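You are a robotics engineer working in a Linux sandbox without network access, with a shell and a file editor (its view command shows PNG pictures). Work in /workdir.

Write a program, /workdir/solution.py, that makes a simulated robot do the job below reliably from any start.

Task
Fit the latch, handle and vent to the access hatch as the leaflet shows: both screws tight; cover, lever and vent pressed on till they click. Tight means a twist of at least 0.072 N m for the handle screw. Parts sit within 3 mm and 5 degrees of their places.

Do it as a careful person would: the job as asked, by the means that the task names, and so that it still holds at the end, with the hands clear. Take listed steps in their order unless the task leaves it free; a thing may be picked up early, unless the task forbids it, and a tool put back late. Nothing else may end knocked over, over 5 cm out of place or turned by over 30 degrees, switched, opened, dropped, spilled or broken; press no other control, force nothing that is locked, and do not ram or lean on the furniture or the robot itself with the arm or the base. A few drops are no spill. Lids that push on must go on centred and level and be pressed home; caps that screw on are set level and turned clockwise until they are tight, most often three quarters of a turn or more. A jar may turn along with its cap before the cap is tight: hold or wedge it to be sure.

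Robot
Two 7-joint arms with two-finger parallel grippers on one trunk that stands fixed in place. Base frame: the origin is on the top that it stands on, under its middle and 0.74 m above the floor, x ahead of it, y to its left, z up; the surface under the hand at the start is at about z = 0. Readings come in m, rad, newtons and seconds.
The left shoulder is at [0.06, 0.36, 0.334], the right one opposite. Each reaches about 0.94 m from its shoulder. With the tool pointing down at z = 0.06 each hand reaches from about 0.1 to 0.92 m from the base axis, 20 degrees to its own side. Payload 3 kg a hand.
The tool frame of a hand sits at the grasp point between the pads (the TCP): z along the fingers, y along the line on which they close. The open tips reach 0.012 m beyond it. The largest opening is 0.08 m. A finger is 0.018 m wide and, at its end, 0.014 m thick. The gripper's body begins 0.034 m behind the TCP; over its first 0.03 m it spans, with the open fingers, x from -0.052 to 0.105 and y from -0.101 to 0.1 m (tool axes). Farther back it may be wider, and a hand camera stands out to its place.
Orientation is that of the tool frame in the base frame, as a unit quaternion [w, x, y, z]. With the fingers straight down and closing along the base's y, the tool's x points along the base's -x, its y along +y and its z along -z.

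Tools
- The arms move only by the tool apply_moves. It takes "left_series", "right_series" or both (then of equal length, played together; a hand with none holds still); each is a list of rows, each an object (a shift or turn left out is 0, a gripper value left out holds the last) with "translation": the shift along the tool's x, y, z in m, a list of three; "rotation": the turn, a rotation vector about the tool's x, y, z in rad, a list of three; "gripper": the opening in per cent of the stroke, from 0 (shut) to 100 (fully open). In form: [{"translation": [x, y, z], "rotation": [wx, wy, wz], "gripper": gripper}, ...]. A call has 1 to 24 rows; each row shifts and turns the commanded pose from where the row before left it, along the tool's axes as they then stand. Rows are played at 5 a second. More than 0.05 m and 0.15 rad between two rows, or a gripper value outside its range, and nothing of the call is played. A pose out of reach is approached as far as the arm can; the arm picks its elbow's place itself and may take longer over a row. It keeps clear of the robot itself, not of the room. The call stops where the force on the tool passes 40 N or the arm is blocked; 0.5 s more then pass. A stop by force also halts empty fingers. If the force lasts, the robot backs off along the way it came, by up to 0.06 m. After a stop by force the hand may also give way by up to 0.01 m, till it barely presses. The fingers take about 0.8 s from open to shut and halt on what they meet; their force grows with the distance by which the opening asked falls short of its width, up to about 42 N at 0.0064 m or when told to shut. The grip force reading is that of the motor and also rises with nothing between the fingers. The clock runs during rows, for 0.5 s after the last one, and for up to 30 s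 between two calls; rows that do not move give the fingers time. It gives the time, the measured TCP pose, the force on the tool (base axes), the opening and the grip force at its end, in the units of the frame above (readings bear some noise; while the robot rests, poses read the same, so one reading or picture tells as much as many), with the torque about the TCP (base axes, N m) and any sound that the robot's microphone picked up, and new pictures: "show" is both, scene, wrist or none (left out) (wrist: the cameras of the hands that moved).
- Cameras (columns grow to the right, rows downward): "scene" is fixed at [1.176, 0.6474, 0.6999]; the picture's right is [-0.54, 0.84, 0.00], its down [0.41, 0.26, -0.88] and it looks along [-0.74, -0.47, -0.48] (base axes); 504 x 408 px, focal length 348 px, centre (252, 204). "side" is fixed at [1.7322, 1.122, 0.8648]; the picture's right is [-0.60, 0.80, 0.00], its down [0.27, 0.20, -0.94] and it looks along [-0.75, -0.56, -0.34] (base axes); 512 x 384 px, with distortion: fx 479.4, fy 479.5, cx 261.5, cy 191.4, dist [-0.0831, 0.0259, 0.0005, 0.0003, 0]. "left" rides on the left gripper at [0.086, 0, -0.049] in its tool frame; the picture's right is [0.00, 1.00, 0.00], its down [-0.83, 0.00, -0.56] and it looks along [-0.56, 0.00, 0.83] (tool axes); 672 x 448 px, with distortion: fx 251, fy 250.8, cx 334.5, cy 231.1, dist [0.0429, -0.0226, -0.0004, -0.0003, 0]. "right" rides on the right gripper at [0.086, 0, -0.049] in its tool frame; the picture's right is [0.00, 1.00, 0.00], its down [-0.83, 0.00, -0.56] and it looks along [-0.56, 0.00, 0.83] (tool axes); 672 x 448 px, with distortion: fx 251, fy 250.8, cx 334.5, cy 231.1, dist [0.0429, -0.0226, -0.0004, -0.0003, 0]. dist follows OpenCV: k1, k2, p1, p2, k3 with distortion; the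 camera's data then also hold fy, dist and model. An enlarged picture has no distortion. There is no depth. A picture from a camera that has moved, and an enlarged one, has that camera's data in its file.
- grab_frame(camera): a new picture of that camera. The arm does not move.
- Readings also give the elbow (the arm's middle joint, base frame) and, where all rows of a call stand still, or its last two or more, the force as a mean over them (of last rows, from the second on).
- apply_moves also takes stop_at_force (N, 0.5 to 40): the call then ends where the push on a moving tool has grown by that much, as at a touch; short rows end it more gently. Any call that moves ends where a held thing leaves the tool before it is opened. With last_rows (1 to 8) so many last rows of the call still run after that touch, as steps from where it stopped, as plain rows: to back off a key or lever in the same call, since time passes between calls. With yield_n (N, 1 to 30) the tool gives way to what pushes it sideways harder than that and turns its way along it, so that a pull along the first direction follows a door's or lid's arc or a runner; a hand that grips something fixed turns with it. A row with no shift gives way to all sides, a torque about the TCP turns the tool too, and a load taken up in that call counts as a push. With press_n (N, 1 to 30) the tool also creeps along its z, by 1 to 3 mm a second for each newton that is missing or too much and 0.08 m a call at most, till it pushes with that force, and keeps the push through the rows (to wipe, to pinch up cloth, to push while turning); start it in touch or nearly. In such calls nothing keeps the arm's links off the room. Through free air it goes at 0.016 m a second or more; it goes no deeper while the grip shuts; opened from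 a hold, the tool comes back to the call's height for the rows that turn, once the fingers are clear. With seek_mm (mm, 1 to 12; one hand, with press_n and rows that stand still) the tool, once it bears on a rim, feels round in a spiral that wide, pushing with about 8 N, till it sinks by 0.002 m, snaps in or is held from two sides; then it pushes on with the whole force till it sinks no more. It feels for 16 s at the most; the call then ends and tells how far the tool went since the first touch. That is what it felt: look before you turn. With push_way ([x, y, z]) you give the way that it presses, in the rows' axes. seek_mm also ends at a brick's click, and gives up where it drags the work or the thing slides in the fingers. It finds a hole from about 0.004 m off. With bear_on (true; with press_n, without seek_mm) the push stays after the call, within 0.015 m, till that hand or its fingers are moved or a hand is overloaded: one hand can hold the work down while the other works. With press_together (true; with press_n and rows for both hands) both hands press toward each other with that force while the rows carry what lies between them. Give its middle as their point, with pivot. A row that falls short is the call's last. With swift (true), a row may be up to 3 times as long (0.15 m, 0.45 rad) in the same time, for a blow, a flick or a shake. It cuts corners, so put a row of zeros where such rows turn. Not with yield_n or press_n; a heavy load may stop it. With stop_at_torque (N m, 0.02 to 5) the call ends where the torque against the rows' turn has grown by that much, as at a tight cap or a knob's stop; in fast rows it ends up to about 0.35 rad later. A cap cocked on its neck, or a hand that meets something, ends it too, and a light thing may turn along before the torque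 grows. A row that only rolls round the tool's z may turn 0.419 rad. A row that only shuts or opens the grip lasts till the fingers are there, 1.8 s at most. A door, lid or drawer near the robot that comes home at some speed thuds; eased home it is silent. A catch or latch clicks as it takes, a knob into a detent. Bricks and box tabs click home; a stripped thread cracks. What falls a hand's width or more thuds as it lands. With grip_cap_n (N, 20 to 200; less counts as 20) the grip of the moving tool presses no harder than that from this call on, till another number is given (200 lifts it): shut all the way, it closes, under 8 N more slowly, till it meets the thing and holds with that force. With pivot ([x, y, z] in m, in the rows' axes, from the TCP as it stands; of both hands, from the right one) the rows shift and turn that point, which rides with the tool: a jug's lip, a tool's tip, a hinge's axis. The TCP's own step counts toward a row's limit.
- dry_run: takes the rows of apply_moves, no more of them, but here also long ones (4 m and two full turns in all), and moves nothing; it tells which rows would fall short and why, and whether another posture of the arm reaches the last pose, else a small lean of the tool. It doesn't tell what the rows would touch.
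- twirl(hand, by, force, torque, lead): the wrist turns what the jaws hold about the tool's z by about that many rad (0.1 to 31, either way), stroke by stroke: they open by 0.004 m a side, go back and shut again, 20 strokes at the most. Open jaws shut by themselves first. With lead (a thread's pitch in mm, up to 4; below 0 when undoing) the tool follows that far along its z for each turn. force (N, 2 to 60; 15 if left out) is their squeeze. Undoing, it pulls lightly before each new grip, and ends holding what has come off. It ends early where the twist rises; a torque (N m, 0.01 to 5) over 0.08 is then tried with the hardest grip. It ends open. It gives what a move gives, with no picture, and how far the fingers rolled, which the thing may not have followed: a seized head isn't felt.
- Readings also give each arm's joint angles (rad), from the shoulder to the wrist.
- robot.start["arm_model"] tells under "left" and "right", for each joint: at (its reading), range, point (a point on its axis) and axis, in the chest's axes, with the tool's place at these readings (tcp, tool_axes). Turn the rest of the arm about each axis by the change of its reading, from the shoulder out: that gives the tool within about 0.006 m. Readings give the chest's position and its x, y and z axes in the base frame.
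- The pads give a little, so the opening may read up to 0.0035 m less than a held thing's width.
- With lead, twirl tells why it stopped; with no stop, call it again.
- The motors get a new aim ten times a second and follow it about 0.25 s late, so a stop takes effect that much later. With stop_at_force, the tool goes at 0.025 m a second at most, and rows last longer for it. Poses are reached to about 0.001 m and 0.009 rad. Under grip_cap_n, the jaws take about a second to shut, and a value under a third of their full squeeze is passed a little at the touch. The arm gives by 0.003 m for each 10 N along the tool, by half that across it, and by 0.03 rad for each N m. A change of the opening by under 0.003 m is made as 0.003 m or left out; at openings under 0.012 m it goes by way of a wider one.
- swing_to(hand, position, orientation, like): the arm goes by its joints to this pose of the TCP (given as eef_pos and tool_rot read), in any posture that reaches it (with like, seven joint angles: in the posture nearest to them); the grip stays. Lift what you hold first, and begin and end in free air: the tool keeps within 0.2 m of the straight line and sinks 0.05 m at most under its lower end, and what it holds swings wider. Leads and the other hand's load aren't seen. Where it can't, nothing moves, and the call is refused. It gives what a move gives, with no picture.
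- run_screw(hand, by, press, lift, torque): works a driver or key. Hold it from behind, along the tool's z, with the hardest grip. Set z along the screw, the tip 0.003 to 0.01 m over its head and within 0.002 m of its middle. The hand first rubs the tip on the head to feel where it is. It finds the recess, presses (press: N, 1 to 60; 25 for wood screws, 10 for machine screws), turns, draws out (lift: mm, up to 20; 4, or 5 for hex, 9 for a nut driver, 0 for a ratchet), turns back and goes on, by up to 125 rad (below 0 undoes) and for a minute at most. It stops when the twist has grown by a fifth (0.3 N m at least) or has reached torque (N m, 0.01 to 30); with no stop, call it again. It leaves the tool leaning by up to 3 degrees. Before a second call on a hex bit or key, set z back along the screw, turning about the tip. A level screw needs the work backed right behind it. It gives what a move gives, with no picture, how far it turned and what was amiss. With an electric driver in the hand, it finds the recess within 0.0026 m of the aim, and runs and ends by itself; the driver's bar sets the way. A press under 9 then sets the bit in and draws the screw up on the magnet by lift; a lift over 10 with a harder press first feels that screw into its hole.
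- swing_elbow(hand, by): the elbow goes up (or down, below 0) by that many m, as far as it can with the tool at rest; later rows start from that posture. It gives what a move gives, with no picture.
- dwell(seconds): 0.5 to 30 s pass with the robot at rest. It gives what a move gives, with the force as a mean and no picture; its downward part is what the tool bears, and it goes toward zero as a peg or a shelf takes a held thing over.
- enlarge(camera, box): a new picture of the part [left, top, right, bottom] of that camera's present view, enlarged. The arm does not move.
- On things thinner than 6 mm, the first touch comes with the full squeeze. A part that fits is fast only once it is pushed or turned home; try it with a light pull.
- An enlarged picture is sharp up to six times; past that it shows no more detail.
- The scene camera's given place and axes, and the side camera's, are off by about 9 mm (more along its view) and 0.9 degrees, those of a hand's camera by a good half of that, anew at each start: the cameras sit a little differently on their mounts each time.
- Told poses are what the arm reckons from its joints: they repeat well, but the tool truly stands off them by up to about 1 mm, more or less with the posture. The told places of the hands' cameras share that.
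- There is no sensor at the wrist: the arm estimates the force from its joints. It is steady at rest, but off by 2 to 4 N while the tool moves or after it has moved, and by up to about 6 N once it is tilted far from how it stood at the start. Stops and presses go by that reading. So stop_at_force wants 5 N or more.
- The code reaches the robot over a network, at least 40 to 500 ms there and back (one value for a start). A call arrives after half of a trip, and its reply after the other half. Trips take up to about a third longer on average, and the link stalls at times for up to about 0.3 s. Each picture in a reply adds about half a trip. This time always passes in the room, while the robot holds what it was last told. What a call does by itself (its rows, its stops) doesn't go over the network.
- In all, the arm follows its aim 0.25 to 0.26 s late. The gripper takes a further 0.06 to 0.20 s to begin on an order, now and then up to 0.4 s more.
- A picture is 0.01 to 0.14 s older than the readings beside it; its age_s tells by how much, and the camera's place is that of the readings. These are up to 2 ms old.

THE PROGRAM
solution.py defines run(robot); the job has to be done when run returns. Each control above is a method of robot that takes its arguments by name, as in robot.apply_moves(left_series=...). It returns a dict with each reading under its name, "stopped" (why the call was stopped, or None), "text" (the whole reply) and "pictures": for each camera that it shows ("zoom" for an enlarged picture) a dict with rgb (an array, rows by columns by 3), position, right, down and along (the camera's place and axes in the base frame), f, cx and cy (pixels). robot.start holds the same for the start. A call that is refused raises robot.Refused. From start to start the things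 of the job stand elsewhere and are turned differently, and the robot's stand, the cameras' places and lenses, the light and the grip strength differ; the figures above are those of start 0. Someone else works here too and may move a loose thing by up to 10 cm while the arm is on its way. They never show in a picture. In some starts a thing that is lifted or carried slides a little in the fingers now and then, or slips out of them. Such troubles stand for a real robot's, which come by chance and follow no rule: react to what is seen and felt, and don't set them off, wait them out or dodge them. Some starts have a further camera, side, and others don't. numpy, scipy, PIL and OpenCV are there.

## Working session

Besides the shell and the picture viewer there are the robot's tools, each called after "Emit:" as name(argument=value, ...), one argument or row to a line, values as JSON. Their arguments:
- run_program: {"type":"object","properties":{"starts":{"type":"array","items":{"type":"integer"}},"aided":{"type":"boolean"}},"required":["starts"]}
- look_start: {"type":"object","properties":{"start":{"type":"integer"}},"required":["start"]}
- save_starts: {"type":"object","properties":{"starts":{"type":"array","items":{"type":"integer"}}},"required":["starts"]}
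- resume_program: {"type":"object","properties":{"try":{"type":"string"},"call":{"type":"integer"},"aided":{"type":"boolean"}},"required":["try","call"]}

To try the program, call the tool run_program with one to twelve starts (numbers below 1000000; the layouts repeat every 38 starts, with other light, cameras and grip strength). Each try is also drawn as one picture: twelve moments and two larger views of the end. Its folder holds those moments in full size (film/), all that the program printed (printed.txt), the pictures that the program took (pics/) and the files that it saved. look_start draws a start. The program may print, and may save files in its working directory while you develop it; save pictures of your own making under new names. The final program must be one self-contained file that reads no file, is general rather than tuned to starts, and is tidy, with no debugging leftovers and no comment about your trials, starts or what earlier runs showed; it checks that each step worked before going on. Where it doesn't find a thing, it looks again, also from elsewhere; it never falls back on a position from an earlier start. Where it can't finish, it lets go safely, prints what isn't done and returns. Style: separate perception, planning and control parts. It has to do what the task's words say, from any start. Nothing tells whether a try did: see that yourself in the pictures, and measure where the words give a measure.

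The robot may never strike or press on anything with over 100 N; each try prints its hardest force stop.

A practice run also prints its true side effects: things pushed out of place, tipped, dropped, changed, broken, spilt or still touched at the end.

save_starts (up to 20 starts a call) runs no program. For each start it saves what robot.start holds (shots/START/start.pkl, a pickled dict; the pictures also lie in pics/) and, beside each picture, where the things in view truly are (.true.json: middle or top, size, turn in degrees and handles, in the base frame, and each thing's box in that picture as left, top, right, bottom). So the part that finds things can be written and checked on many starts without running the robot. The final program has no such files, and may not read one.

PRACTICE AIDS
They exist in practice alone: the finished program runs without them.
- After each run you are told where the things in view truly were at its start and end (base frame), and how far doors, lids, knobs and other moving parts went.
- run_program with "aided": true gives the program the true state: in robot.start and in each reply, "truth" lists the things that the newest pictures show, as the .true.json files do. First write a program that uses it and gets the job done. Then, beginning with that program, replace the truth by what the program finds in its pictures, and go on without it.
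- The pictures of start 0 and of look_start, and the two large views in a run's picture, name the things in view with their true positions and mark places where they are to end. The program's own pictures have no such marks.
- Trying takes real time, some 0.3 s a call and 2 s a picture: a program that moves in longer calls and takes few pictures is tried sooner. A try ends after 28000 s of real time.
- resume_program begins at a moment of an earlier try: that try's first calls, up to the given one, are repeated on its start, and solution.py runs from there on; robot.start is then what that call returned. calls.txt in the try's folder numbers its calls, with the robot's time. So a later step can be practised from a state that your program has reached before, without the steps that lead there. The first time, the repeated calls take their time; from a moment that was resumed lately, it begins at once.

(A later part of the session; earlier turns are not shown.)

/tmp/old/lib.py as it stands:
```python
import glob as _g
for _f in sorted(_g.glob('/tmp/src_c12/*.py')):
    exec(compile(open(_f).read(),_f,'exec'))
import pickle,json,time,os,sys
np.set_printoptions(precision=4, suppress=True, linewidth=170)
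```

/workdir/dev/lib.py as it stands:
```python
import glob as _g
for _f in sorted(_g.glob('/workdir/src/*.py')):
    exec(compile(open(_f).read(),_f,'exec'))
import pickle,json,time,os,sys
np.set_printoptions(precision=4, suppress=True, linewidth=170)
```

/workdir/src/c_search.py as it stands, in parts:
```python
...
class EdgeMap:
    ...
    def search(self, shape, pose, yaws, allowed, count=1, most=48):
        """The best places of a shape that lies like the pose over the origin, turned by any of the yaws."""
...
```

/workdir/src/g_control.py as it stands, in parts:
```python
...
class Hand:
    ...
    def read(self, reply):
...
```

View /workdir/pics/m.png

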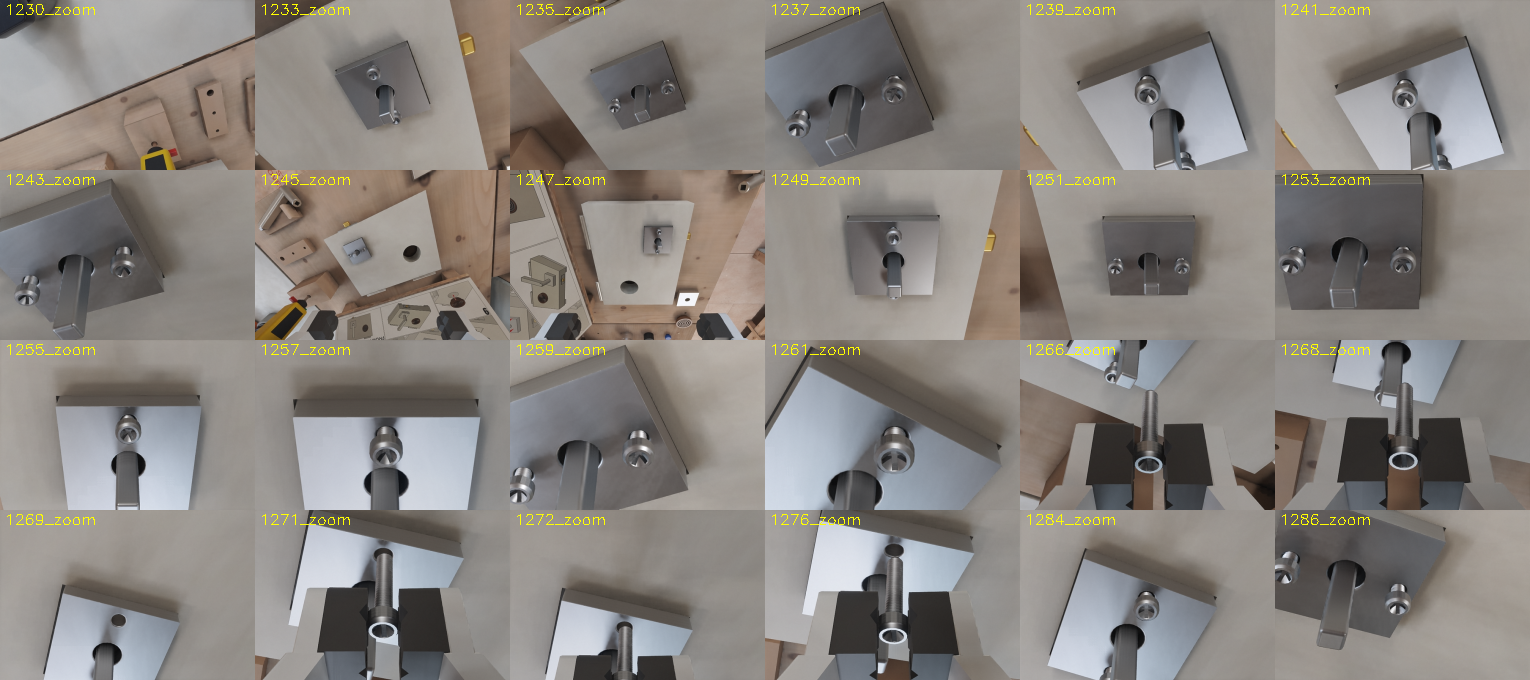

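```bash
cd /workdir; cat dev/rig.py | head -90; grep -h "inspect" runs/039_start268/log.txt | head -12 | cut -c1-220
```

```text
# dev harness around the real job: logging, overlays, checkpoints
import lib
from h import *
STATE=dict(k=0,robot=None)
def f1(v): return '['+' '.join('%.1f'%x for x in v)+']'
def dshow(T): a,b=show(T); return f1(a)+f1(b)
import builtins
def both(*a,**k):
    with open('log.txt','a') as o: builtins.print(*a,file=o)
    if a[0].startswith(('Trouble','GAVE','END','Not done','Done')): builtins.print(*(str(x)[:110].replace('Trouble while trying to ','T ') for x in a))
import h
lib.print=h.print=print=both
def log(*a): print('  #%d t%.0f'%(STATE['robot'].n,STATE['robot'].last['t']),*a)
_bf=lib.best_fit
def bf(pictures,shape,poses,sp,reach,blockers,restarts=0,pivot=None,worth="merit"):
    f=_bf(pictures,shape,poses,sp,reach,blockers,restarts,pivot,worth); fr=sys._getframe(1); who=fr.f_code.co_name
    if who=='match': who=fr.f_back.f_code.co_name
    if who=='best_of': who='measure_load'
    if who=='fits_at_seat': who='inspect'
    if who!='search_part':
        name=[k.name for k in vars(lib).values() if isinstance(k,Kind) and k.shape is shape]; name=name[0] if name else 'hole' if shape is SCREW_HOLE else 'plate'; STATE['k']+=1
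        mid=apply(poses[0],shape.corners().mean(0)); P=frame(mid,pivot[:3,:3] if who=='measure_load' else None)
        log(f"{STATE['k']} {who} {name} s{f.score:.2f} sh{f.share:.2f} d",dshow(inverse(P)@f.pose@inverse(poses[0])@P))
        os.makedirs('my',exist_ok=True); ps=f.pictures[-2:]
        cv2.imwrite(f"my/{STATE['k']:03d}_{who}_{name}.jpg",np.hstack([overlay(p,shape,f.pose,f.camera(f.pictures.index(p)),blockers,gain=1.3) for p in ps]))
    return f
lib.best_fit=bf
def wrap_method(cls,name,before=None,after=None):
    f=getattr(cls,name)
    def g(self,*a,**k):
        if before: before(self,*a,**k)
        r=f(self,*a,**k)
        if after: after(self,r,*a,**k)
        return r
    setattr(cls,name,g)
lean=lambda T:np.arccos(min(1,-T[2,2]))/DEG
wrap_method(Handling,'take',lambda s,t,r:log('TAKE',t.name,'lean %.0f'%lean(r.tool),'open %.0f'%(r.opening/MM),'nudged'*r.is_nudged,'tcp',f1(place_of(inverse(r.held))/MM)),lambda s,_,t,r:log('gap %.1f'%(s.hand.opening/MM)))
wrap_method(Handling,'let_go',lambda s,*a:log('LETGO',s.held.name,'lean %.0f'%lean(s.hand.pose),'F',f1(s.hand.force),'at',dshow(inverse(s.world.hatch.pose)@s.hand.pose@s.hand.load[1])))
wrap_method(Handling,'drag_hatch',lambda s,g:log('DRAG',dshow(inverse(s.world.bench)@s.world.hatch.pose),'->',dshow(inverse(s.world.bench)@g)))
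wrap_method(Handling,'make_way',lambda s,p,at_seat:log('MAKEWAY',p.name,at_seat))
wrap_method(Handling,'rest',lambda s:log('REST',s.hand.side,s.held and s.held.name))
wrap_method(Sight,'calibrate',None,lambda s,*a:log('CALIB',s.hand.side,dshow(s.hand.mount)))
wrap_method(Handling,'park',lambda s,p,k:log('PARK',p.name))
wrap_method(Sight,'survey',None,lambda s,_:log('SURVEY',s.hand.side,'mount',dshow(s.hand.mount),'missing',[p.name for p in s.world.parts if p.pose is None]))
def rd(s,r,reply):
    if STATE['robot'] is None: return
    e=' | '.join(l for l in extra(reply).split(' | ') if l and not l.startswith(('stopped','the call','Enlarged','stops so far'))) if 'text' in reply else ''
    if reply.get('stopped') or e and reply is not s.robot.start: log('REPLY',(reply.get('stopped') or '').replace('stopped in ','').replace('the force on the tool changed by as much','touch')[:60],e[:330],'z %.1f'%(s.pose[2,3]/MM),'F',f1(s.force))
wrap_method(Hand,'read',None,rd)
import traceback
def traced(f):
    def g(*a,**k):
        try: return f(*a,**k)
        except Trouble: raise
        except Exception as e:
            if 'Refused' not in type(e).__name__: print('Trouble BUG',traceback.format_exc()[-100:]); print('TRACE',traceback.format_exc())
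            raise
    return g
for nm in ('get_ready','fit','tighten_screws','recover','withdraw'): setattr(Job,nm,traced(getattr(Job,nm)))
_si=lib.Slid.__init__
def si(s,*a): log('SLID',*a); _si(s,*a)
lib.Slid.__init__=si
def go(robot,ck=None,upto=None,patch=None):
    robot=Proxy(robot); t0=time.time()
    if ck: job,first,STATE['k']=restore(ck,robot)
    else: job,first=Job(robot),0
    STATE['robot']=robot
    if patch: patch(job)
    for i,(name,step) in list(enumerate(job.steps()))[first:upto]:
        print('STEP',i,name,'real %.0f'%(time.time()-t0))
        if not job.insist(name,step): print('GAVE UP',name); break
        checkpoint(str(i+1),robot,(job,i+1,STATE['k']))
    job.insist('get clear',job.withdraw)
    print('END real %.0f'%(time.time()-t0),'calls',robot.n,'t',robot.last['t'])
    return job
  #176 t309 34 inspect latch s0.89 sh0.50 d [-0.3 0.6 -1.5][0.3 1.2 -0.2]
  #203 t353 46 inspect spindle s0.84 sh0.60 d [-0.8 0.8 2.2][0.1 -0.0 0.1]
  #230 t394 58 inspect cassette s0.62 sh0.87 d [-0.0 0.6 0.3][1.5 0.2 -0.3]
  #230 t394 59 inspect cassette s0.64 sh0.88 d [-0.5 0.3 -9.3][-0.9 4.3 -2.0]
  #256 t429 71 inspect plate s0.86 sh0.81 d [0.2 -0.4 -0.2][0.1 -0.0 -0.1]
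  #317 t529 92 inspect screw s0.84 sh0.78 d [0.6 0.4 5.2][0.2 0.4 -0.0]
  #317 t529 93 inspect screw s0.73 sh0.89 d [1.5 0.1 0.1][5.5 26.2 0.0]
  #317 t529 94 inspect hole s0.45 sh1.00 d [-0.0 -0.2 0.0][-0.0 0.0 -0.0]
  #390 t643 122 inspect screw s0.82 sh0.78 d [0.3 0.5 5.5][0.4 0.5 0.0]
  #390 t643 123 inspect screw s0.77 sh0.74 d [1.5 0.4 -0.3][-1.8 23.8 -0.1]
  #390 t643 124 inspect hole s0.57 sh1.00 d [-0.1 0.1 0.0][-0.0 -0.0 -0.0]
  #444 t761 148 inspect screw s0.84 sh0.78 d [0.4 0.3 0.8][-0.1 0.3 -0.0]
```

```bash
cd /workdir; for r in 031_start84 032_start83 037_start220 039_start268; do echo == $r; grep -n "inspect screw\|inspect hole\|Trouble\|twist\|STEP 6\|REPLY.*screw\|REPLY.*recess" runs/$r/log.txt | cut -c1-260 | head -26; done; grep -l "screw is .* askew\|screw is .* degrees" runs/*/log.txt
```

```text
== 031_start84
55:Trouble while trying to fit the rose plate: the plate slipped out of the fingers.
96:  #227 t340 61 inspect screw s0.78 sh0.77 d [-0.2 0.4 4.0][-0.1 1.0 0.2]
98:STEP 6 fit the second screw real 370
115:Trouble while trying to fit the second screw: the screw slipped out of the fingers.
118:  #270 t422 74 inspect screw s0.82 sh0.47 d [-0.3 -0.4 -3.9][-0.3 2.2 -0.1]
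120:  #274 t427 76 inspect screw s0.84 sh0.45 d [-0.4 -0.5 -4.2][-0.5 3.6 -0.2]
132:  #295 t478 REPLY the twist has grown heard: click | turned: 0.0 z 256.7 F [0.2 1.3 -5.5]
145:Trouble while trying to tighten the screws: the rose plate is not where it was.
166:  #387 t614 109 inspect screw s0.84 sh0.78 d [0.1 0.3 -0.3][-0.7 -0.4 -0.1]
168:  #391 t619 111 inspect screw s0.29 sh0.78 d [0.5 0.8 0.7][1.3 0.3 0.0]
169:  #391 t619 112 inspect screw s0.83 sh0.45 d [-0.3 -0.3 -4.1][-1.2 2.6 -0.3]
170:Trouble while trying to tighten the screws: a screw is not tight.
194:Trouble while trying to tighten the screws: the arm did not get to where it was sent.
206:Trouble while trying to tighten the screws: the driver can't be got to its holder.
215:Trouble while trying to tighten the screws: the driver can't be got to its holder.
226:  #551 t956 REPLY the bit has left its recess turned: 0.0 z 242.7 F [-1.6 4.2 -2.4]
230:Trouble while trying to tighten the screws: the driver can't be got to its holder.
236:  #571 t996 REPLY the bit has left its recess turned: 0.0 z 256.6 F [0.8 2.5 -2.7]
241:  #581 t1031 REPLY the bit has left its recess turned: 0.0 z 242.2 F [-1.1 1.6 -3.4]
246:  #591 t1064 REPLY the bit has left its recess turned: 0.0 z 240.2 F [0.7 5.6 -6.6]
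248:Trouble while trying to tighten the screws: the driver can't be got to its holder.
251:Trouble while trying to get clear: the driver can't be got to its holder.
255:Trouble while trying to get clear: the driver can't be got to its holder.
258:Trouble while trying to get clear: the driver can't be got to its holder.
261:Trouble while trying to get clear: the driver can't be got to its holder.
264:Trouble while trying to get clear: the driver can't be got to its holder.
== 032_start83
46:Trouble while trying to fit the cassette: the fingers met something on their way to the cassette.
102:  #254 t464 63 inspect screw s0.52 sh0.88 d [1.3 -0.5 15.2][0.6 1.2 0.1]
103:  #254 t464 64 inspect screw s0.75 sh0.83 d [2.7 -0.3 11.9][0.6 12.8 0.1]
104:Trouble while trying to fit the first screw: the first screw is 1.3 mm beside its seat, 12.1 mm out of it and 13 degrees askew.
107:  #263 t478 67 inspect screw s0.80 sh0.82 d [2.9 -0.3 11.5][1.0 14.1 0.2]
125:  #294 t519 82 inspect screw s0.52 sh0.76 d [0.8 -0.6 0.1][-1.5 2.0 -0.1]
126:  #294 t519 83 inspect screw s0.55 sh0.74 d [3.0 -1.0 0.2][3.1 4.1 0.2]
128:STEP 6 fit the second screw real 547
140:Trouble while trying to fit the second screw: there is no place to put the second screw down.
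142:Trouble while trying to fit the second screw: there is no place to put the second screw down.
151:Trouble while trying to fit the second screw: the second screw was not found.
154:  #402 t724 98 inspect screw s0.49 sh0.62 d [1.5 1.3 -1.1][0.1 -1.2 -0.1]
155:  #402 t724 99 inspect screw s0.47 sh0.68 d [2.3 0.4 -2.1][-7.3 6.8 -0.2]
157:  #406 t729 101 inspect screw s0.62 sh0.62 d [0.7 1.3 -0.8][1.3 -1.3 -0.1]
158:  #406 t729 102 inspect screw s0.58 sh0.65 d [1.7 1.9 -1.1][6.3 -10.1 -0.5]
170:  #428 t782 REPLY the twist has grown heard: click | turned: 0.0 z 257.2 F [1.5 -0.7 -6.3]
181:Trouble while trying to tighten the screws: the hatch was not found.
196:Trouble while trying to tighten the screws: the second screw did not get tight.
199:  #517 t1019 130 inspect screw s0.69 sh0.68 d [-0.8 0.2 -3.1][1.4 5.0 0.5]
200:  #517 t1019 131 inspect screw s0.76 sh0.54 d [0.2 0.3 -3.7][3.1 -2.2 -0.0]
206:  #529 t1041 136 inspect screw s0.74 sh0.53 d [-0.1 -0.0 -3.7][2.8 -0.4 0.2]
236:  #620 t1188 160 inspect screw s0.54 sh0.64 d [-0.3 -0.3 -0.7][-2.1 2.0 0.1]
237:  #620 t1188 161 inspect screw s0.75 sh0.77 d [-0.1 0.3 5.3][-1.2 -0.8 0.2]
247:  #641 t1245 REPLY the twist has grown heard: click | turned: 0.0 z 258.0 F [2.0 -0.6 -5.8]
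253:  #660 t1276 173 inspect screw s0.78 sh0.78 d [-0.0 0.2 1.0][0.3 0.9 0.5]
255:  #664 t1281 175 inspect screw s0.76 sh0.77 d [-0.3 0.2 0.9][0.1 0.7 0.1]
== 037_start220
10:Trouble while trying to fit the latch: the fingers missed the latch.
115:  #242 t462 74 inspect screw s0.84 sh0.77 d [-0.6 0.1 5.2][-0.1 0.4 -0.0]
116:  #242 t462 75 inspect screw s0.72 sh0.85 d [-0.2 1.6 -0.1][-1.8 -8.1 -1.2]
117:  #242 t462 76 inspect hole s0.49 sh1.00 d [0.2 -0.0 0.0][-0.0 -0.0 -0.0]
119:STEP 6 fit the second screw real 636
149:  #294 t577 98 inspect screw s0.88 sh0.78 d [-0.6 0.0 5.1][0.1 0.1 0.0]
150:  #294 t577 99 inspect screw s0.76 sh0.86 d [1.1 0.5 -0.4][-13.4 1.0 -0.9]
151:  #294 t577 100 inspect hole s0.48 sh1.00 d [0.3 0.0 -0.0][0.0 0.0 -0.0]
166:  #316 t635 REPLY the twist has grown heard: click | turned: 0.0 z 256.6 F [-1.3 1.1 -4.9]
174:  #331 t677 REPLY the driver has come to a stand: the screw is home, or wants  turned: 0.0 z 256.8 F [-0.4 -0.4 -3.9]
176:Trouble while trying to tighten the screws: the second screw did not get tight.
184:  #353 t714 125 inspect screw s0.86 sh0.78 d [-0.2 0.1 0.4][0.1 0.1 -0.0]
185:  #353 t714 126 inspect screw s0.59 sh0.83 d [2.7 0.3 -1.0][-13.1 17.0 -0.9]
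186:  #353 t714 127 inspect hole s0.39 sh1.00 d [0.1 0.6 -0.0][0.0 -0.0 0.0]
188:  #357 t720 129 inspect screw s0.86 sh0.78 d [-0.2 0.0 0.4][-0.0 0.1 -0.0]
189:  #357 t720 130 inspect screw s0.58 sh0.84 d [2.6 -0.0 -0.9][-14.7 17.0 -1.1]
190:  #357 t720 131 inspect hole s0.36 sh1.00 d [0.1 0.5 -0.1][-0.0 -0.0 -0.0]
203:  #378 t771 REPLY the twist has grown heard: click, click | turned: 0.0 z 257.8 F [0.5 -0.2 -3.7]
211:  #397 t801 148 inspect screw s0.85 sh0.78 d [-0.3 0.0 -0.1][0.1 -0.8 0.0]
212:  #397 t801 149 inspect screw s0.54 sh0.82 d [-1.3 2.5 -1.2][-13.6 -7.0 -1.0]
213:  #397 t801 150 inspect hole s0.56 sh1.00 d [0.3 -0.4 0.1][-0.0 0.0 -0.0]
215:  #401 t807 152 inspect screw s0.88 sh0.78 d [-0.4 0.0 -0.1][-0.1 -0.3 0.0]
216:  #401 t807 153 inspect screw s0.64 sh0.80 d [-0.0 -0.6 -1.5][-3.7 7.1 0.0]
217:  #401 t807 154 inspect hole s0.46 sh1.00 d [0.5 0.3 -0.0][-0.0 0.0 -0.0]
== 039_start268
115:Trouble while trying to fit the first screw: the screw slipped out of the fingers.
135:  #317 t529 92 inspect screw s0.84 sh0.78 d [0.6 0.4 5.2][0.2 0.4 -0.0]
136:  #317 t529 93 inspect screw s0.73 sh0.89 d [1.5 0.1 0.1][5.5 26.2 0.0]
137:  #317 t529 94 inspect hole s0.45 sh1.00 d [-0.0 -0.2 0.0][-0.0 0.0 -0.0]
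139:STEP 6 fit the second screw real 683
177:  #390 t643 122 inspect screw s0.82 sh0.78 d [0.3 0.5 5.5][0.4 0.5 0.0]
178:  #390 t643 123 inspect screw s0.77 sh0.74 d [1.5 0.4 -0.3][-1.8 23.8 -0.1]
179:  #390 t643 124 inspect hole s0.57 sh1.00 d [-0.1 0.1 0.0][-0.0 -0.0 -0.0]
194:  #413 t698 REPLY the twist has grown heard: click | turned: 0.0 z 256.5 F [1.2 0.2 -6.7]
202:  #427 t738 REPLY the twist has grown heard: click | turned: 0.0 z 256.7 F [2.6 -0.1 -5.4]
210:  #444 t761 148 inspect screw s0.84 sh0.78 d [0.4 0.3 0.8][-0.1 0.3 -0.0]
211:  #444 t761 149 inspect screw s0.56 sh0.85 d [0.9 1.0 -1.5][-7.5 12.4 -0.5]
212:  #444 t761 150 inspect hole s0.36 sh1.00 d [-0.2 -0.3 -0.0][-0.0 -0.0 0.0]
214:  #448 t766 152 inspect screw s0.77 sh0.72 d [1.3 0.6 -0.3][4.5 -9.1 0.0]
215:  #448 t766 153 inspect screw s0.49 sh0.86 d [1.6 0.9 -0.1][-12.4 18.9 -0.8]
216:  #448 t766 154 inspect hole s0.47 sh1.00 d [-0.3 0.1 0.1][-0.0 0.0 -0.0]
217:Trouble while trying to tighten the screws: a screw is not tight.
220:  #456 t778 157 inspect screw s0.70 sh0.73 d [0.4 0.3 -0.5][2.9 -0.1 -0.0]
221:  #456 t778 158 inspect screw s0.54 sh0.82 d [0.5 1.9 -0.7][-3.0 6.1 -0.5]
222:  #456 t778 159 inspect hole s0.41 sh1.00 d [-0.4 0.3 -0.1][-0.0 -0.0 0.0]
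224:  #460 t783 161 inspect screw s0.69 sh0.78 d [0.3 0.1 -0.4][0.8 0.8 -0.0]
225:  #460 t783 162 inspect screw s0.56 sh0.80 d [0.5 1.8 -0.9][-2.3 9.0 -0.2]
226:  #460 t783 163 inspect hole s0.36 sh1.00 d [-0.5 -0.2 -0.0][0.0 -0.0 0.0]
227:  #460 t783 164 inspect screw s0.73 sh0.70 d [1.1 1.0 0.2][9.7 -6.0 -0.0]
240:  #481 t868 REPLY the twist has grown heard: click, click | turned: 0.0 z 257.2 F [1.4 1.5 -5.5]
248:  #499 t894 181 inspect screw s0.83 sh0.78 d [0.4 0.0 0.4][0.3 -0.4 0.0]
runs/029_start84/log.txt
runs/031_start93/log.txt
runs/032_start83/log.txt
runs/033_start82/log.txt
runs/034_start125/log.txt
```

```bash
cd /workdir; grep "screw is .* degrees" runs/*/log.txt | sed 's/Trouble while.*: the //' | cut -c1-140; python3 - <<'EOF'
# distribution of the upright fit of standing / driven screws in the logs
import glob,re,numpy as np
rows=[]
for f in sorted(glob.glob('/workdir/runs/0[34]*/log.txt')):
    L=open(f).read().splitlines()
    for i,l in enumerate(L):
        if 'inspect hole' in l and 'inspect screw' in L[i-2]:
            m=re.search(r's(\d\.\d+) sh(\S+) d \[(.*?)\]\[(.*?)\]',L[i-2]); s=float(m[1]); d=np.array(m[3].split(),float); a=np.array(m[4].split(),float)
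            m2=re.search(r's(\d\.\d+)',L[i-1]); h=float(re.search(r's(\d\.\d+)',l)[1])
            rows.append((s,float(m2[1]),h,np.hypot(*d[:2]),d[2],np.hypot(*a[:2])))
r=np.array(rows); print(len(r))
np.set_printoptions(precision=2,suppress=True,linewidth=150)
for name,k in (('down',r[:,4]<2.5),('standing',(r[:,4]>=2.5)&(r[:,4]<8)),('high',r[:,4]>=8)):
    print(name,k.sum()); 
    if k.sum(): print(np.percentile(r[k],[0,5,50,95,100],axis=0))
EOF
grep -n "def screw_shape" -A14 src/b_parts.py; sed -n 108,116p src/b_parts.py; grep -n "def plate_shape" -A14 src/b_parts.py; grep -n "^def best_fit" -A22 src/c_search.py
```

```text
runs/029_start84/log.txt:first screw is 1.6 mm beside its seat, 12.0 mm out of it and 8 degrees askew.
runs/031_start93/log.txt:first screw is 3.3 mm beside its seat, 3.9 mm out of it and 16 degrees askew.
runs/032_start83/log.txt:first screw is 1.3 mm beside its seat, 12.1 mm out of it and 13 degrees askew.
runs/033_start82/log.txt:second screw is 1.1 mm beside its seat, 7.7 mm out of it and 15 degrees askew.
runs/034_start125/log.txt:second screw is 2.1 mm beside its seat, 4.9 mm out of it and 9 degrees askew.
159
down 80
[[ 0.42  0.21  0.24  0.   -2.3   0.  ]
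 [ 0.7   0.47  0.3   0.14 -0.5   0.1 ]
 [ 0.79  0.56  0.42  0.45  0.1   0.41]
 [ 0.86  0.64  0.56  0.76  0.8   4.4 ]
 [ 0.88  0.67  0.96  1.43  0.8  10.15]]
standing 77
[[0.71 0.57 0.37 0.   4.1  0.  ]
 [0.76 0.6  0.4  0.22 4.4  0.13]
 [0.82 0.7  0.51 0.54 5.2  0.64]
 [0.87 0.75 0.61 0.85 5.5  3.42]
 [0.89 0.77 0.68 1.17 5.9  8.91]]
high 2
[[ 0.26  0.3   0.95  0.22 11.6   2.93]
 [ 0.26  0.3   0.95  0.23 11.74  2.98]
 [ 0.27  0.32  0.95  0.32 13.    3.41]
 [ 0.28  0.33  0.96  0.4  14.26  3.85]
 [ 0.28  0.33  0.96  0.41 14.4   3.9 ]]
77:def screw_shape():
78-    shape = Shape(0.8).cylinder(9, (0, 1.5), rims=(-1,)).cylinder(9, (0.5, 3.9), radius=1.3, rims=(1,))
79-    shape.ring((0, 0, 4), 7.1, dark=0).ring((0, 0, 4), 5.8, dark=0)
80-    return shape.cylinder(4.8, (-22.1, 0), radius=0.9, rims=(-1,))
81-
82-
83-def lever_shape():
84-    shape = Shape(2).cylinder(20, (1.2, 42.8)).cylinder(16, (0, 44.8), drawn=False)
85-    shape.ring((0, 0, 44.8), 16, dark=0).ring((0, 0, 0), 18, -1, 0).square((0, 0, 0), (8.8, 8.8), -EZ)
86-    shape.box((0, 111.6), (-8.9, 8.9), (30.2, 43.3), 3.2)
87-    for side in (1, -1):
88-        shape.square((59.6, 0, 36.75 + 6.55 * side), (99.2, 13), side * EZ, 0, 0.3)
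89-        shape.square((59.6, 8.9 * side, 36.75), (99.2, 8.3), side * EY, 0, 0.3)
90-    return shape
91-
CASSETTE = Kind("cassette", cassette_shape(), [((0, 0, 4.75), EY, 24, -0.5), ((0, 0, 4.75), EZ, 9.5, 0)],
                is_round=True, ups=(EZ, EX), others=[shift(z=9.5 * MM) @ turn(EX, math.pi)])
PLATE = Kind("plate", plate_shape(), [((0, 0, 4.9), EY, 52, -1.5), ((0, 0, 4.9), EX, 52, -1.5)], turns=2,
             ups=(EZ, -EZ, EX, EY))
SCREW = Kind("screw", screw_shape(), [((0, 0, 1.7), EY, 9, 2.5), ((0, 0, -9.1), (-0.116, 0, 0.993), 26.6, 2)],
             is_round=True, ups=((0.993, 0, 0.116), EX))
COVER = Kind("cover", cover_shape(), [((0, 0, 7.4), EY, 59, -3.5)], turns=4, ups=(EZ, -EZ, EX))
LEVER = Kind("lever", lever_shape(), [((0, 0, 10), EX, 20, 2), ((0, 0, 18), EY, 20, 2)]
             + [((x, 0, 36.75), *across) for x in (38, 23, 56, 76) for across in ((EY, 18, -1.5), (EZ, 13.1, -3))]
55:def plate_shape():
56-    shape = Shape(1.5).box((-26, 26), (-26, 26), (0, 9.8))
57-    for z, up in ((9.8, 1), (0, -1)):
58-        shape.ring((0, 0, z), 13.2, up).ring((-19.5, 0, z), 6, up).ring((19.5, 0, z), 6, up)
59-    return shape
60-
61-
62-def vent_shape():
63-    shape = Shape(2).cylinder(57.9, (12.4, 21.1)).cylinder(44, (1.7, 12.4)).cylinder(41, (0, 2), drawn=False)
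64-    for index, diameter in enumerate((40.1, 33.9, 28.1, 21.9, 16.1, 9.9)):
65-        shape.ring((0, 0, 20.57), diameter, dark=-(-1) ** index)
66-    return shape.ring((0, 0, 21.1), 45.9).ring((0, 0, 20.35), 5.1, dark=-1)
67-
68-
69-def cover_shape():
239:def best_fit(pictures, shape, poses, pose_spread, reach, blockers, restarts=0, pivot=None, worth="merit"):
240-    """The best fit from any of the poses, tried again so many times from near the first or the best one."""
241-    def fit_from(pose, reach, start=0):
242-        points = apply(pose, shape.corners())
243-        showing = [picture for picture in pictures if picture.shows(picture.project(points)[0]).mean() > 0.25]
244-        return Fit(showing or pictures, shape, pose, pose_spread, reach, blockers, pivot, start=start)
245-
246-    worth, random = operator.attrgetter(worth), np.random.default_rng(1)
247-    best = max((fit_from(pose, reach) for pose in poses), key=worth)
248-    for attempt in range(restarts):
249-        aside = random.normal(0, 0.6 * pose_spread) * (attempt > 1)
250-        if attempt % 2:
251-            best = max(best, fit_from(poses[0], reach / 2, aside), key=worth)
252-        else:
253-            best = max(best, fit_from(best.first_pose, reach / (1 + attempt % 4), best.state[:6] + aside), key=worth)
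254-    return best
255-
256-
257-def fit_held_screw(picture, poses, closing, blockers):
258-    """Finds the head of a pinched screw first, and then how far the shank has swung about it."""
259-    def pivot_of(pose):
260-        top = apply(pose, SCREW_TOP)
261-        return frame(top, axes_from(top - place_of(picture.pose), closing))
```

```bash
cd /workdir; for r in 034_start125 031_start93 033_start82; do echo == $r; grep -n -B7 -A14 "screw is .* degrees" runs/$r/log.txt | grep -v "measure_load\|glance" | cut -c1-190 | head -24; done
```

```text
== 034_start125
116-  #247 t472 LETGO second screw lean 37 F [1.1 -0.1 2.5] at [-43.6 37.9 70.8][0.1 0.2 -44.9]
117-  #254 t483 78 refit_hatch plate s0.84 sh0.40 d [-0.4 0.5 -0.0][-0.0 -0.0 0.1]
118-  #254 t483 79 inspect screw s0.78 sh0.75 d [-1.0 -0.6 4.8][-4.3 7.8 -0.0]
119-  #254 t483 80 inspect screw s0.73 sh0.88 d [0.5 0.8 0.2][2.2 -1.9 0.0]
120-  #254 t483 81 inspect hole s0.51 sh1.00 d [0.1 -0.1 -0.1][-0.0 0.0 -0.0]
121:Trouble while trying to fit the second screw: the second screw is 2.1 mm beside its seat, 4.9 mm out of it and 9 degrees askew.
122-  #258 t491 82 locate_hatch hatch s0.93 sh0.82 d [-1.2 -0.9 0.0][-0.0 -0.0 -0.1]
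123-  #262 t497 83 refit_hatch plate s0.83 sh0.42 d [1.0 0.8 -0.0][-0.0 -0.0 0.1]
124-  #262 t497 84 inspect screw s0.82 sh0.78 d [-0.5 -0.5 4.3][0.2 0.2 -0.0]
125-  #262 t497 85 inspect screw s0.73 sh0.88 d [0.5 0.8 0.1][2.3 -2.8 0.0]
126-  #262 t497 86 inspect hole s0.49 sh1.00 d [0.1 -0.1 -0.0][-0.0 0.0 -0.0]
127-  #266 t503 87 refit_hatch plate s0.84 sh0.41 d [0.0 0.0 -0.0][-0.0 -0.0 0.1]
128-  #266 t503 88 inspect screw s0.79 sh0.78 d [-0.6 -0.4 4.5][-1.3 0.8 -0.0]
129-  #266 t503 89 inspect screw s0.74 sh0.89 d [0.6 0.7 0.2][2.1 -3.8 -0.0]
130-  #266 t503 90 inspect hole s0.45 sh1.00 d [-0.1 0.2 0.1][0.0 -0.0 0.0]
131- ck 7 call 266
132-STEP 7 tighten the screws real 827
133-  #271 t512 91 take_driver driver s0.93 sh0.89 d [-0.1 0.6 0.2][-0.4 0.4 79.9]
134-  #271 t512 TAKE driver lean 1 open 62  tcp [0.0 0.0 195.0]
== 031_start93
88-  #207 t355 56 refit_hatch plate s0.89 sh0.64 d [0.0 0.4 0.0][0.0 -0.0 -0.1]
91-  #212 t362 LETGO first screw lean 23 F [-0.4 0.0 -0.3] at [-81.9 37.4 77.0][0.2 0.1 -134.9]
92-  #219 t372 59 refit_hatch plate s0.87 sh0.45 d [-0.2 -0.4 -0.0][-0.0 0.0 0.0]
93-  #219 t372 60 inspect screw s0.65 sh0.78 d [-0.0 -0.4 1.5][2.0 -2.3 -0.0]
94-  #219 t372 61 inspect screw s0.75 sh0.70 d [1.1 1.1 3.6][10.3 -12.1 -0.1]
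95:Trouble while trying to fit the first screw: the first screw is 3.3 mm beside its seat, 3.9 mm out of it and 16 degrees askew.
96-  #223 t378 62 locate_hatch hatch s0.92 sh0.80 d [0.4 0.3 0.0][-0.0 0.0 -0.1]
97-  #248 t414 63 review screw s0.73 sh0.70 d [-0.4 -0.9 0.1][-0.0 -0.0 -1.8]
98-  #248 t414 64 review screw s0.71 sh1.00 d [0.0 -0.3 -0.0][0.1 -0.1 -0.6]
99-  #248 t414 65 review cover s0.75 sh1.00 d [-0.5 0.3 -0.1][-0.0 0.2 -0.0]
100-  #248 t414 66 review lever s0.78 sh1.00 d [0.1 -0.1 -0.1][0.2 0.5 -0.1]
101-  #248 t414 67 review vent s0.88 sh1.00 d [-0.5 -0.1 0.1][0.1 0.1 -0.1]
102-  #252 t418 68 refit_hatch plate s0.83 sh0.42 d [-0.4 -0.3 0.0][0.0 0.0 -0.1]
103-  #252 t418 69 inspect screw s0.79 sh0.73 d [1.6 0.8 5.2][9.6 -10.4 0.1]
104-  #256 t424 70 confirm screw s0.51 sh0.23 d [1.6 0.3 0.1][-0.1 0.1 17.4]
105-  #256 t424 71 confirm screw s0.74 sh0.78 d [-0.8 0.2 -1.2][1.2 4.6 -0.2]
106-  #256 t424 TAKE first screw lean 5 open 17  tcp [2.2 -0.0 11.0]
== 033_start82
126-  #275 t546 LETGO second screw lean 34 F [-1.3 0.3 0.8] at [-42.0 38.5 76.1][0.3 -1.9 45.3]
127-  #282 t557 86 refit_hatch plate s0.85 sh0.41 d [0.5 -0.2 -0.0][-0.0 -0.0 0.4]
128-  #282 t557 87 inspect screw s0.51 sh0.80 d [-0.6 0.1 2.2][-3.1 2.9 -0.0]
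129-  #282 t557 88 inspect hole s0.50 sh1.00 d [0.1 0.3 0.1][-0.0 -0.0 -0.0]
130-  #282 t557 89 inspect screw s0.67 sh0.88 d [-2.5 -0.2 -6.3][-4.8 -12.6 -0.1]
131:Trouble while trying to fit the second screw: the second screw is 1.1 mm beside its seat, 7.7 mm out of it and 15 degrees askew.
132-  #286 t565 90 locate_hatch hatch s0.86 sh0.86 d [-0.6 0.5 0.0][0.0 -0.0 -0.1]
133-  #310 t609 91 review screw s0.57 sh0.94 d [0.6 0.5 0.0][-0.0 0.0 -2.1]
134-  #310 t609 92 review cover s0.59 sh1.00 d [0.1 -0.1 0.1][0.1 -0.3 -0.0]
135-  #310 t609 93 review lever s0.68 sh1.00 d [0.2 -0.1 -0.0][-0.3 -0.1 0.1]
136-  #310 t609 94 review vent s0.87 sh1.00 d [0.0 0.1 0.0][0.1 -0.0 -0.3]
137-  #314 t617 95 refit_hatch plate s0.77 sh0.64 d [0.5 0.0 -0.0][0.0 -0.0 0.1]
138-  #314 t617 96 inspect screw s0.43 sh0.87 d [-0.5 -0.2 14.1][1.7 0.2 0.0]
139-  #314 t617 97 inspect hole s0.70 sh1.00 d [0.2 -0.2 0.0][0.0 -0.0 0.0]
140-  #314 t617 98 inspect screw s0.81 sh0.83 d [0.1 1.8 3.5][-2.0 2.1 -0.2]
141-  #318 t624 99 confirm screw s0.39 sh0.38 d [-0.6 2.4 0.1][0.0 0.0 -15.2]
142-  #318 t624 100 confirm screw s0.85 sh0.84 d [0.0 -0.1 0.1][-0.0 -0.3 0.2]
143-  #318 t624 TAKE second screw lean 8 open 17  tcp [0.4 -0.4 5.7]
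```

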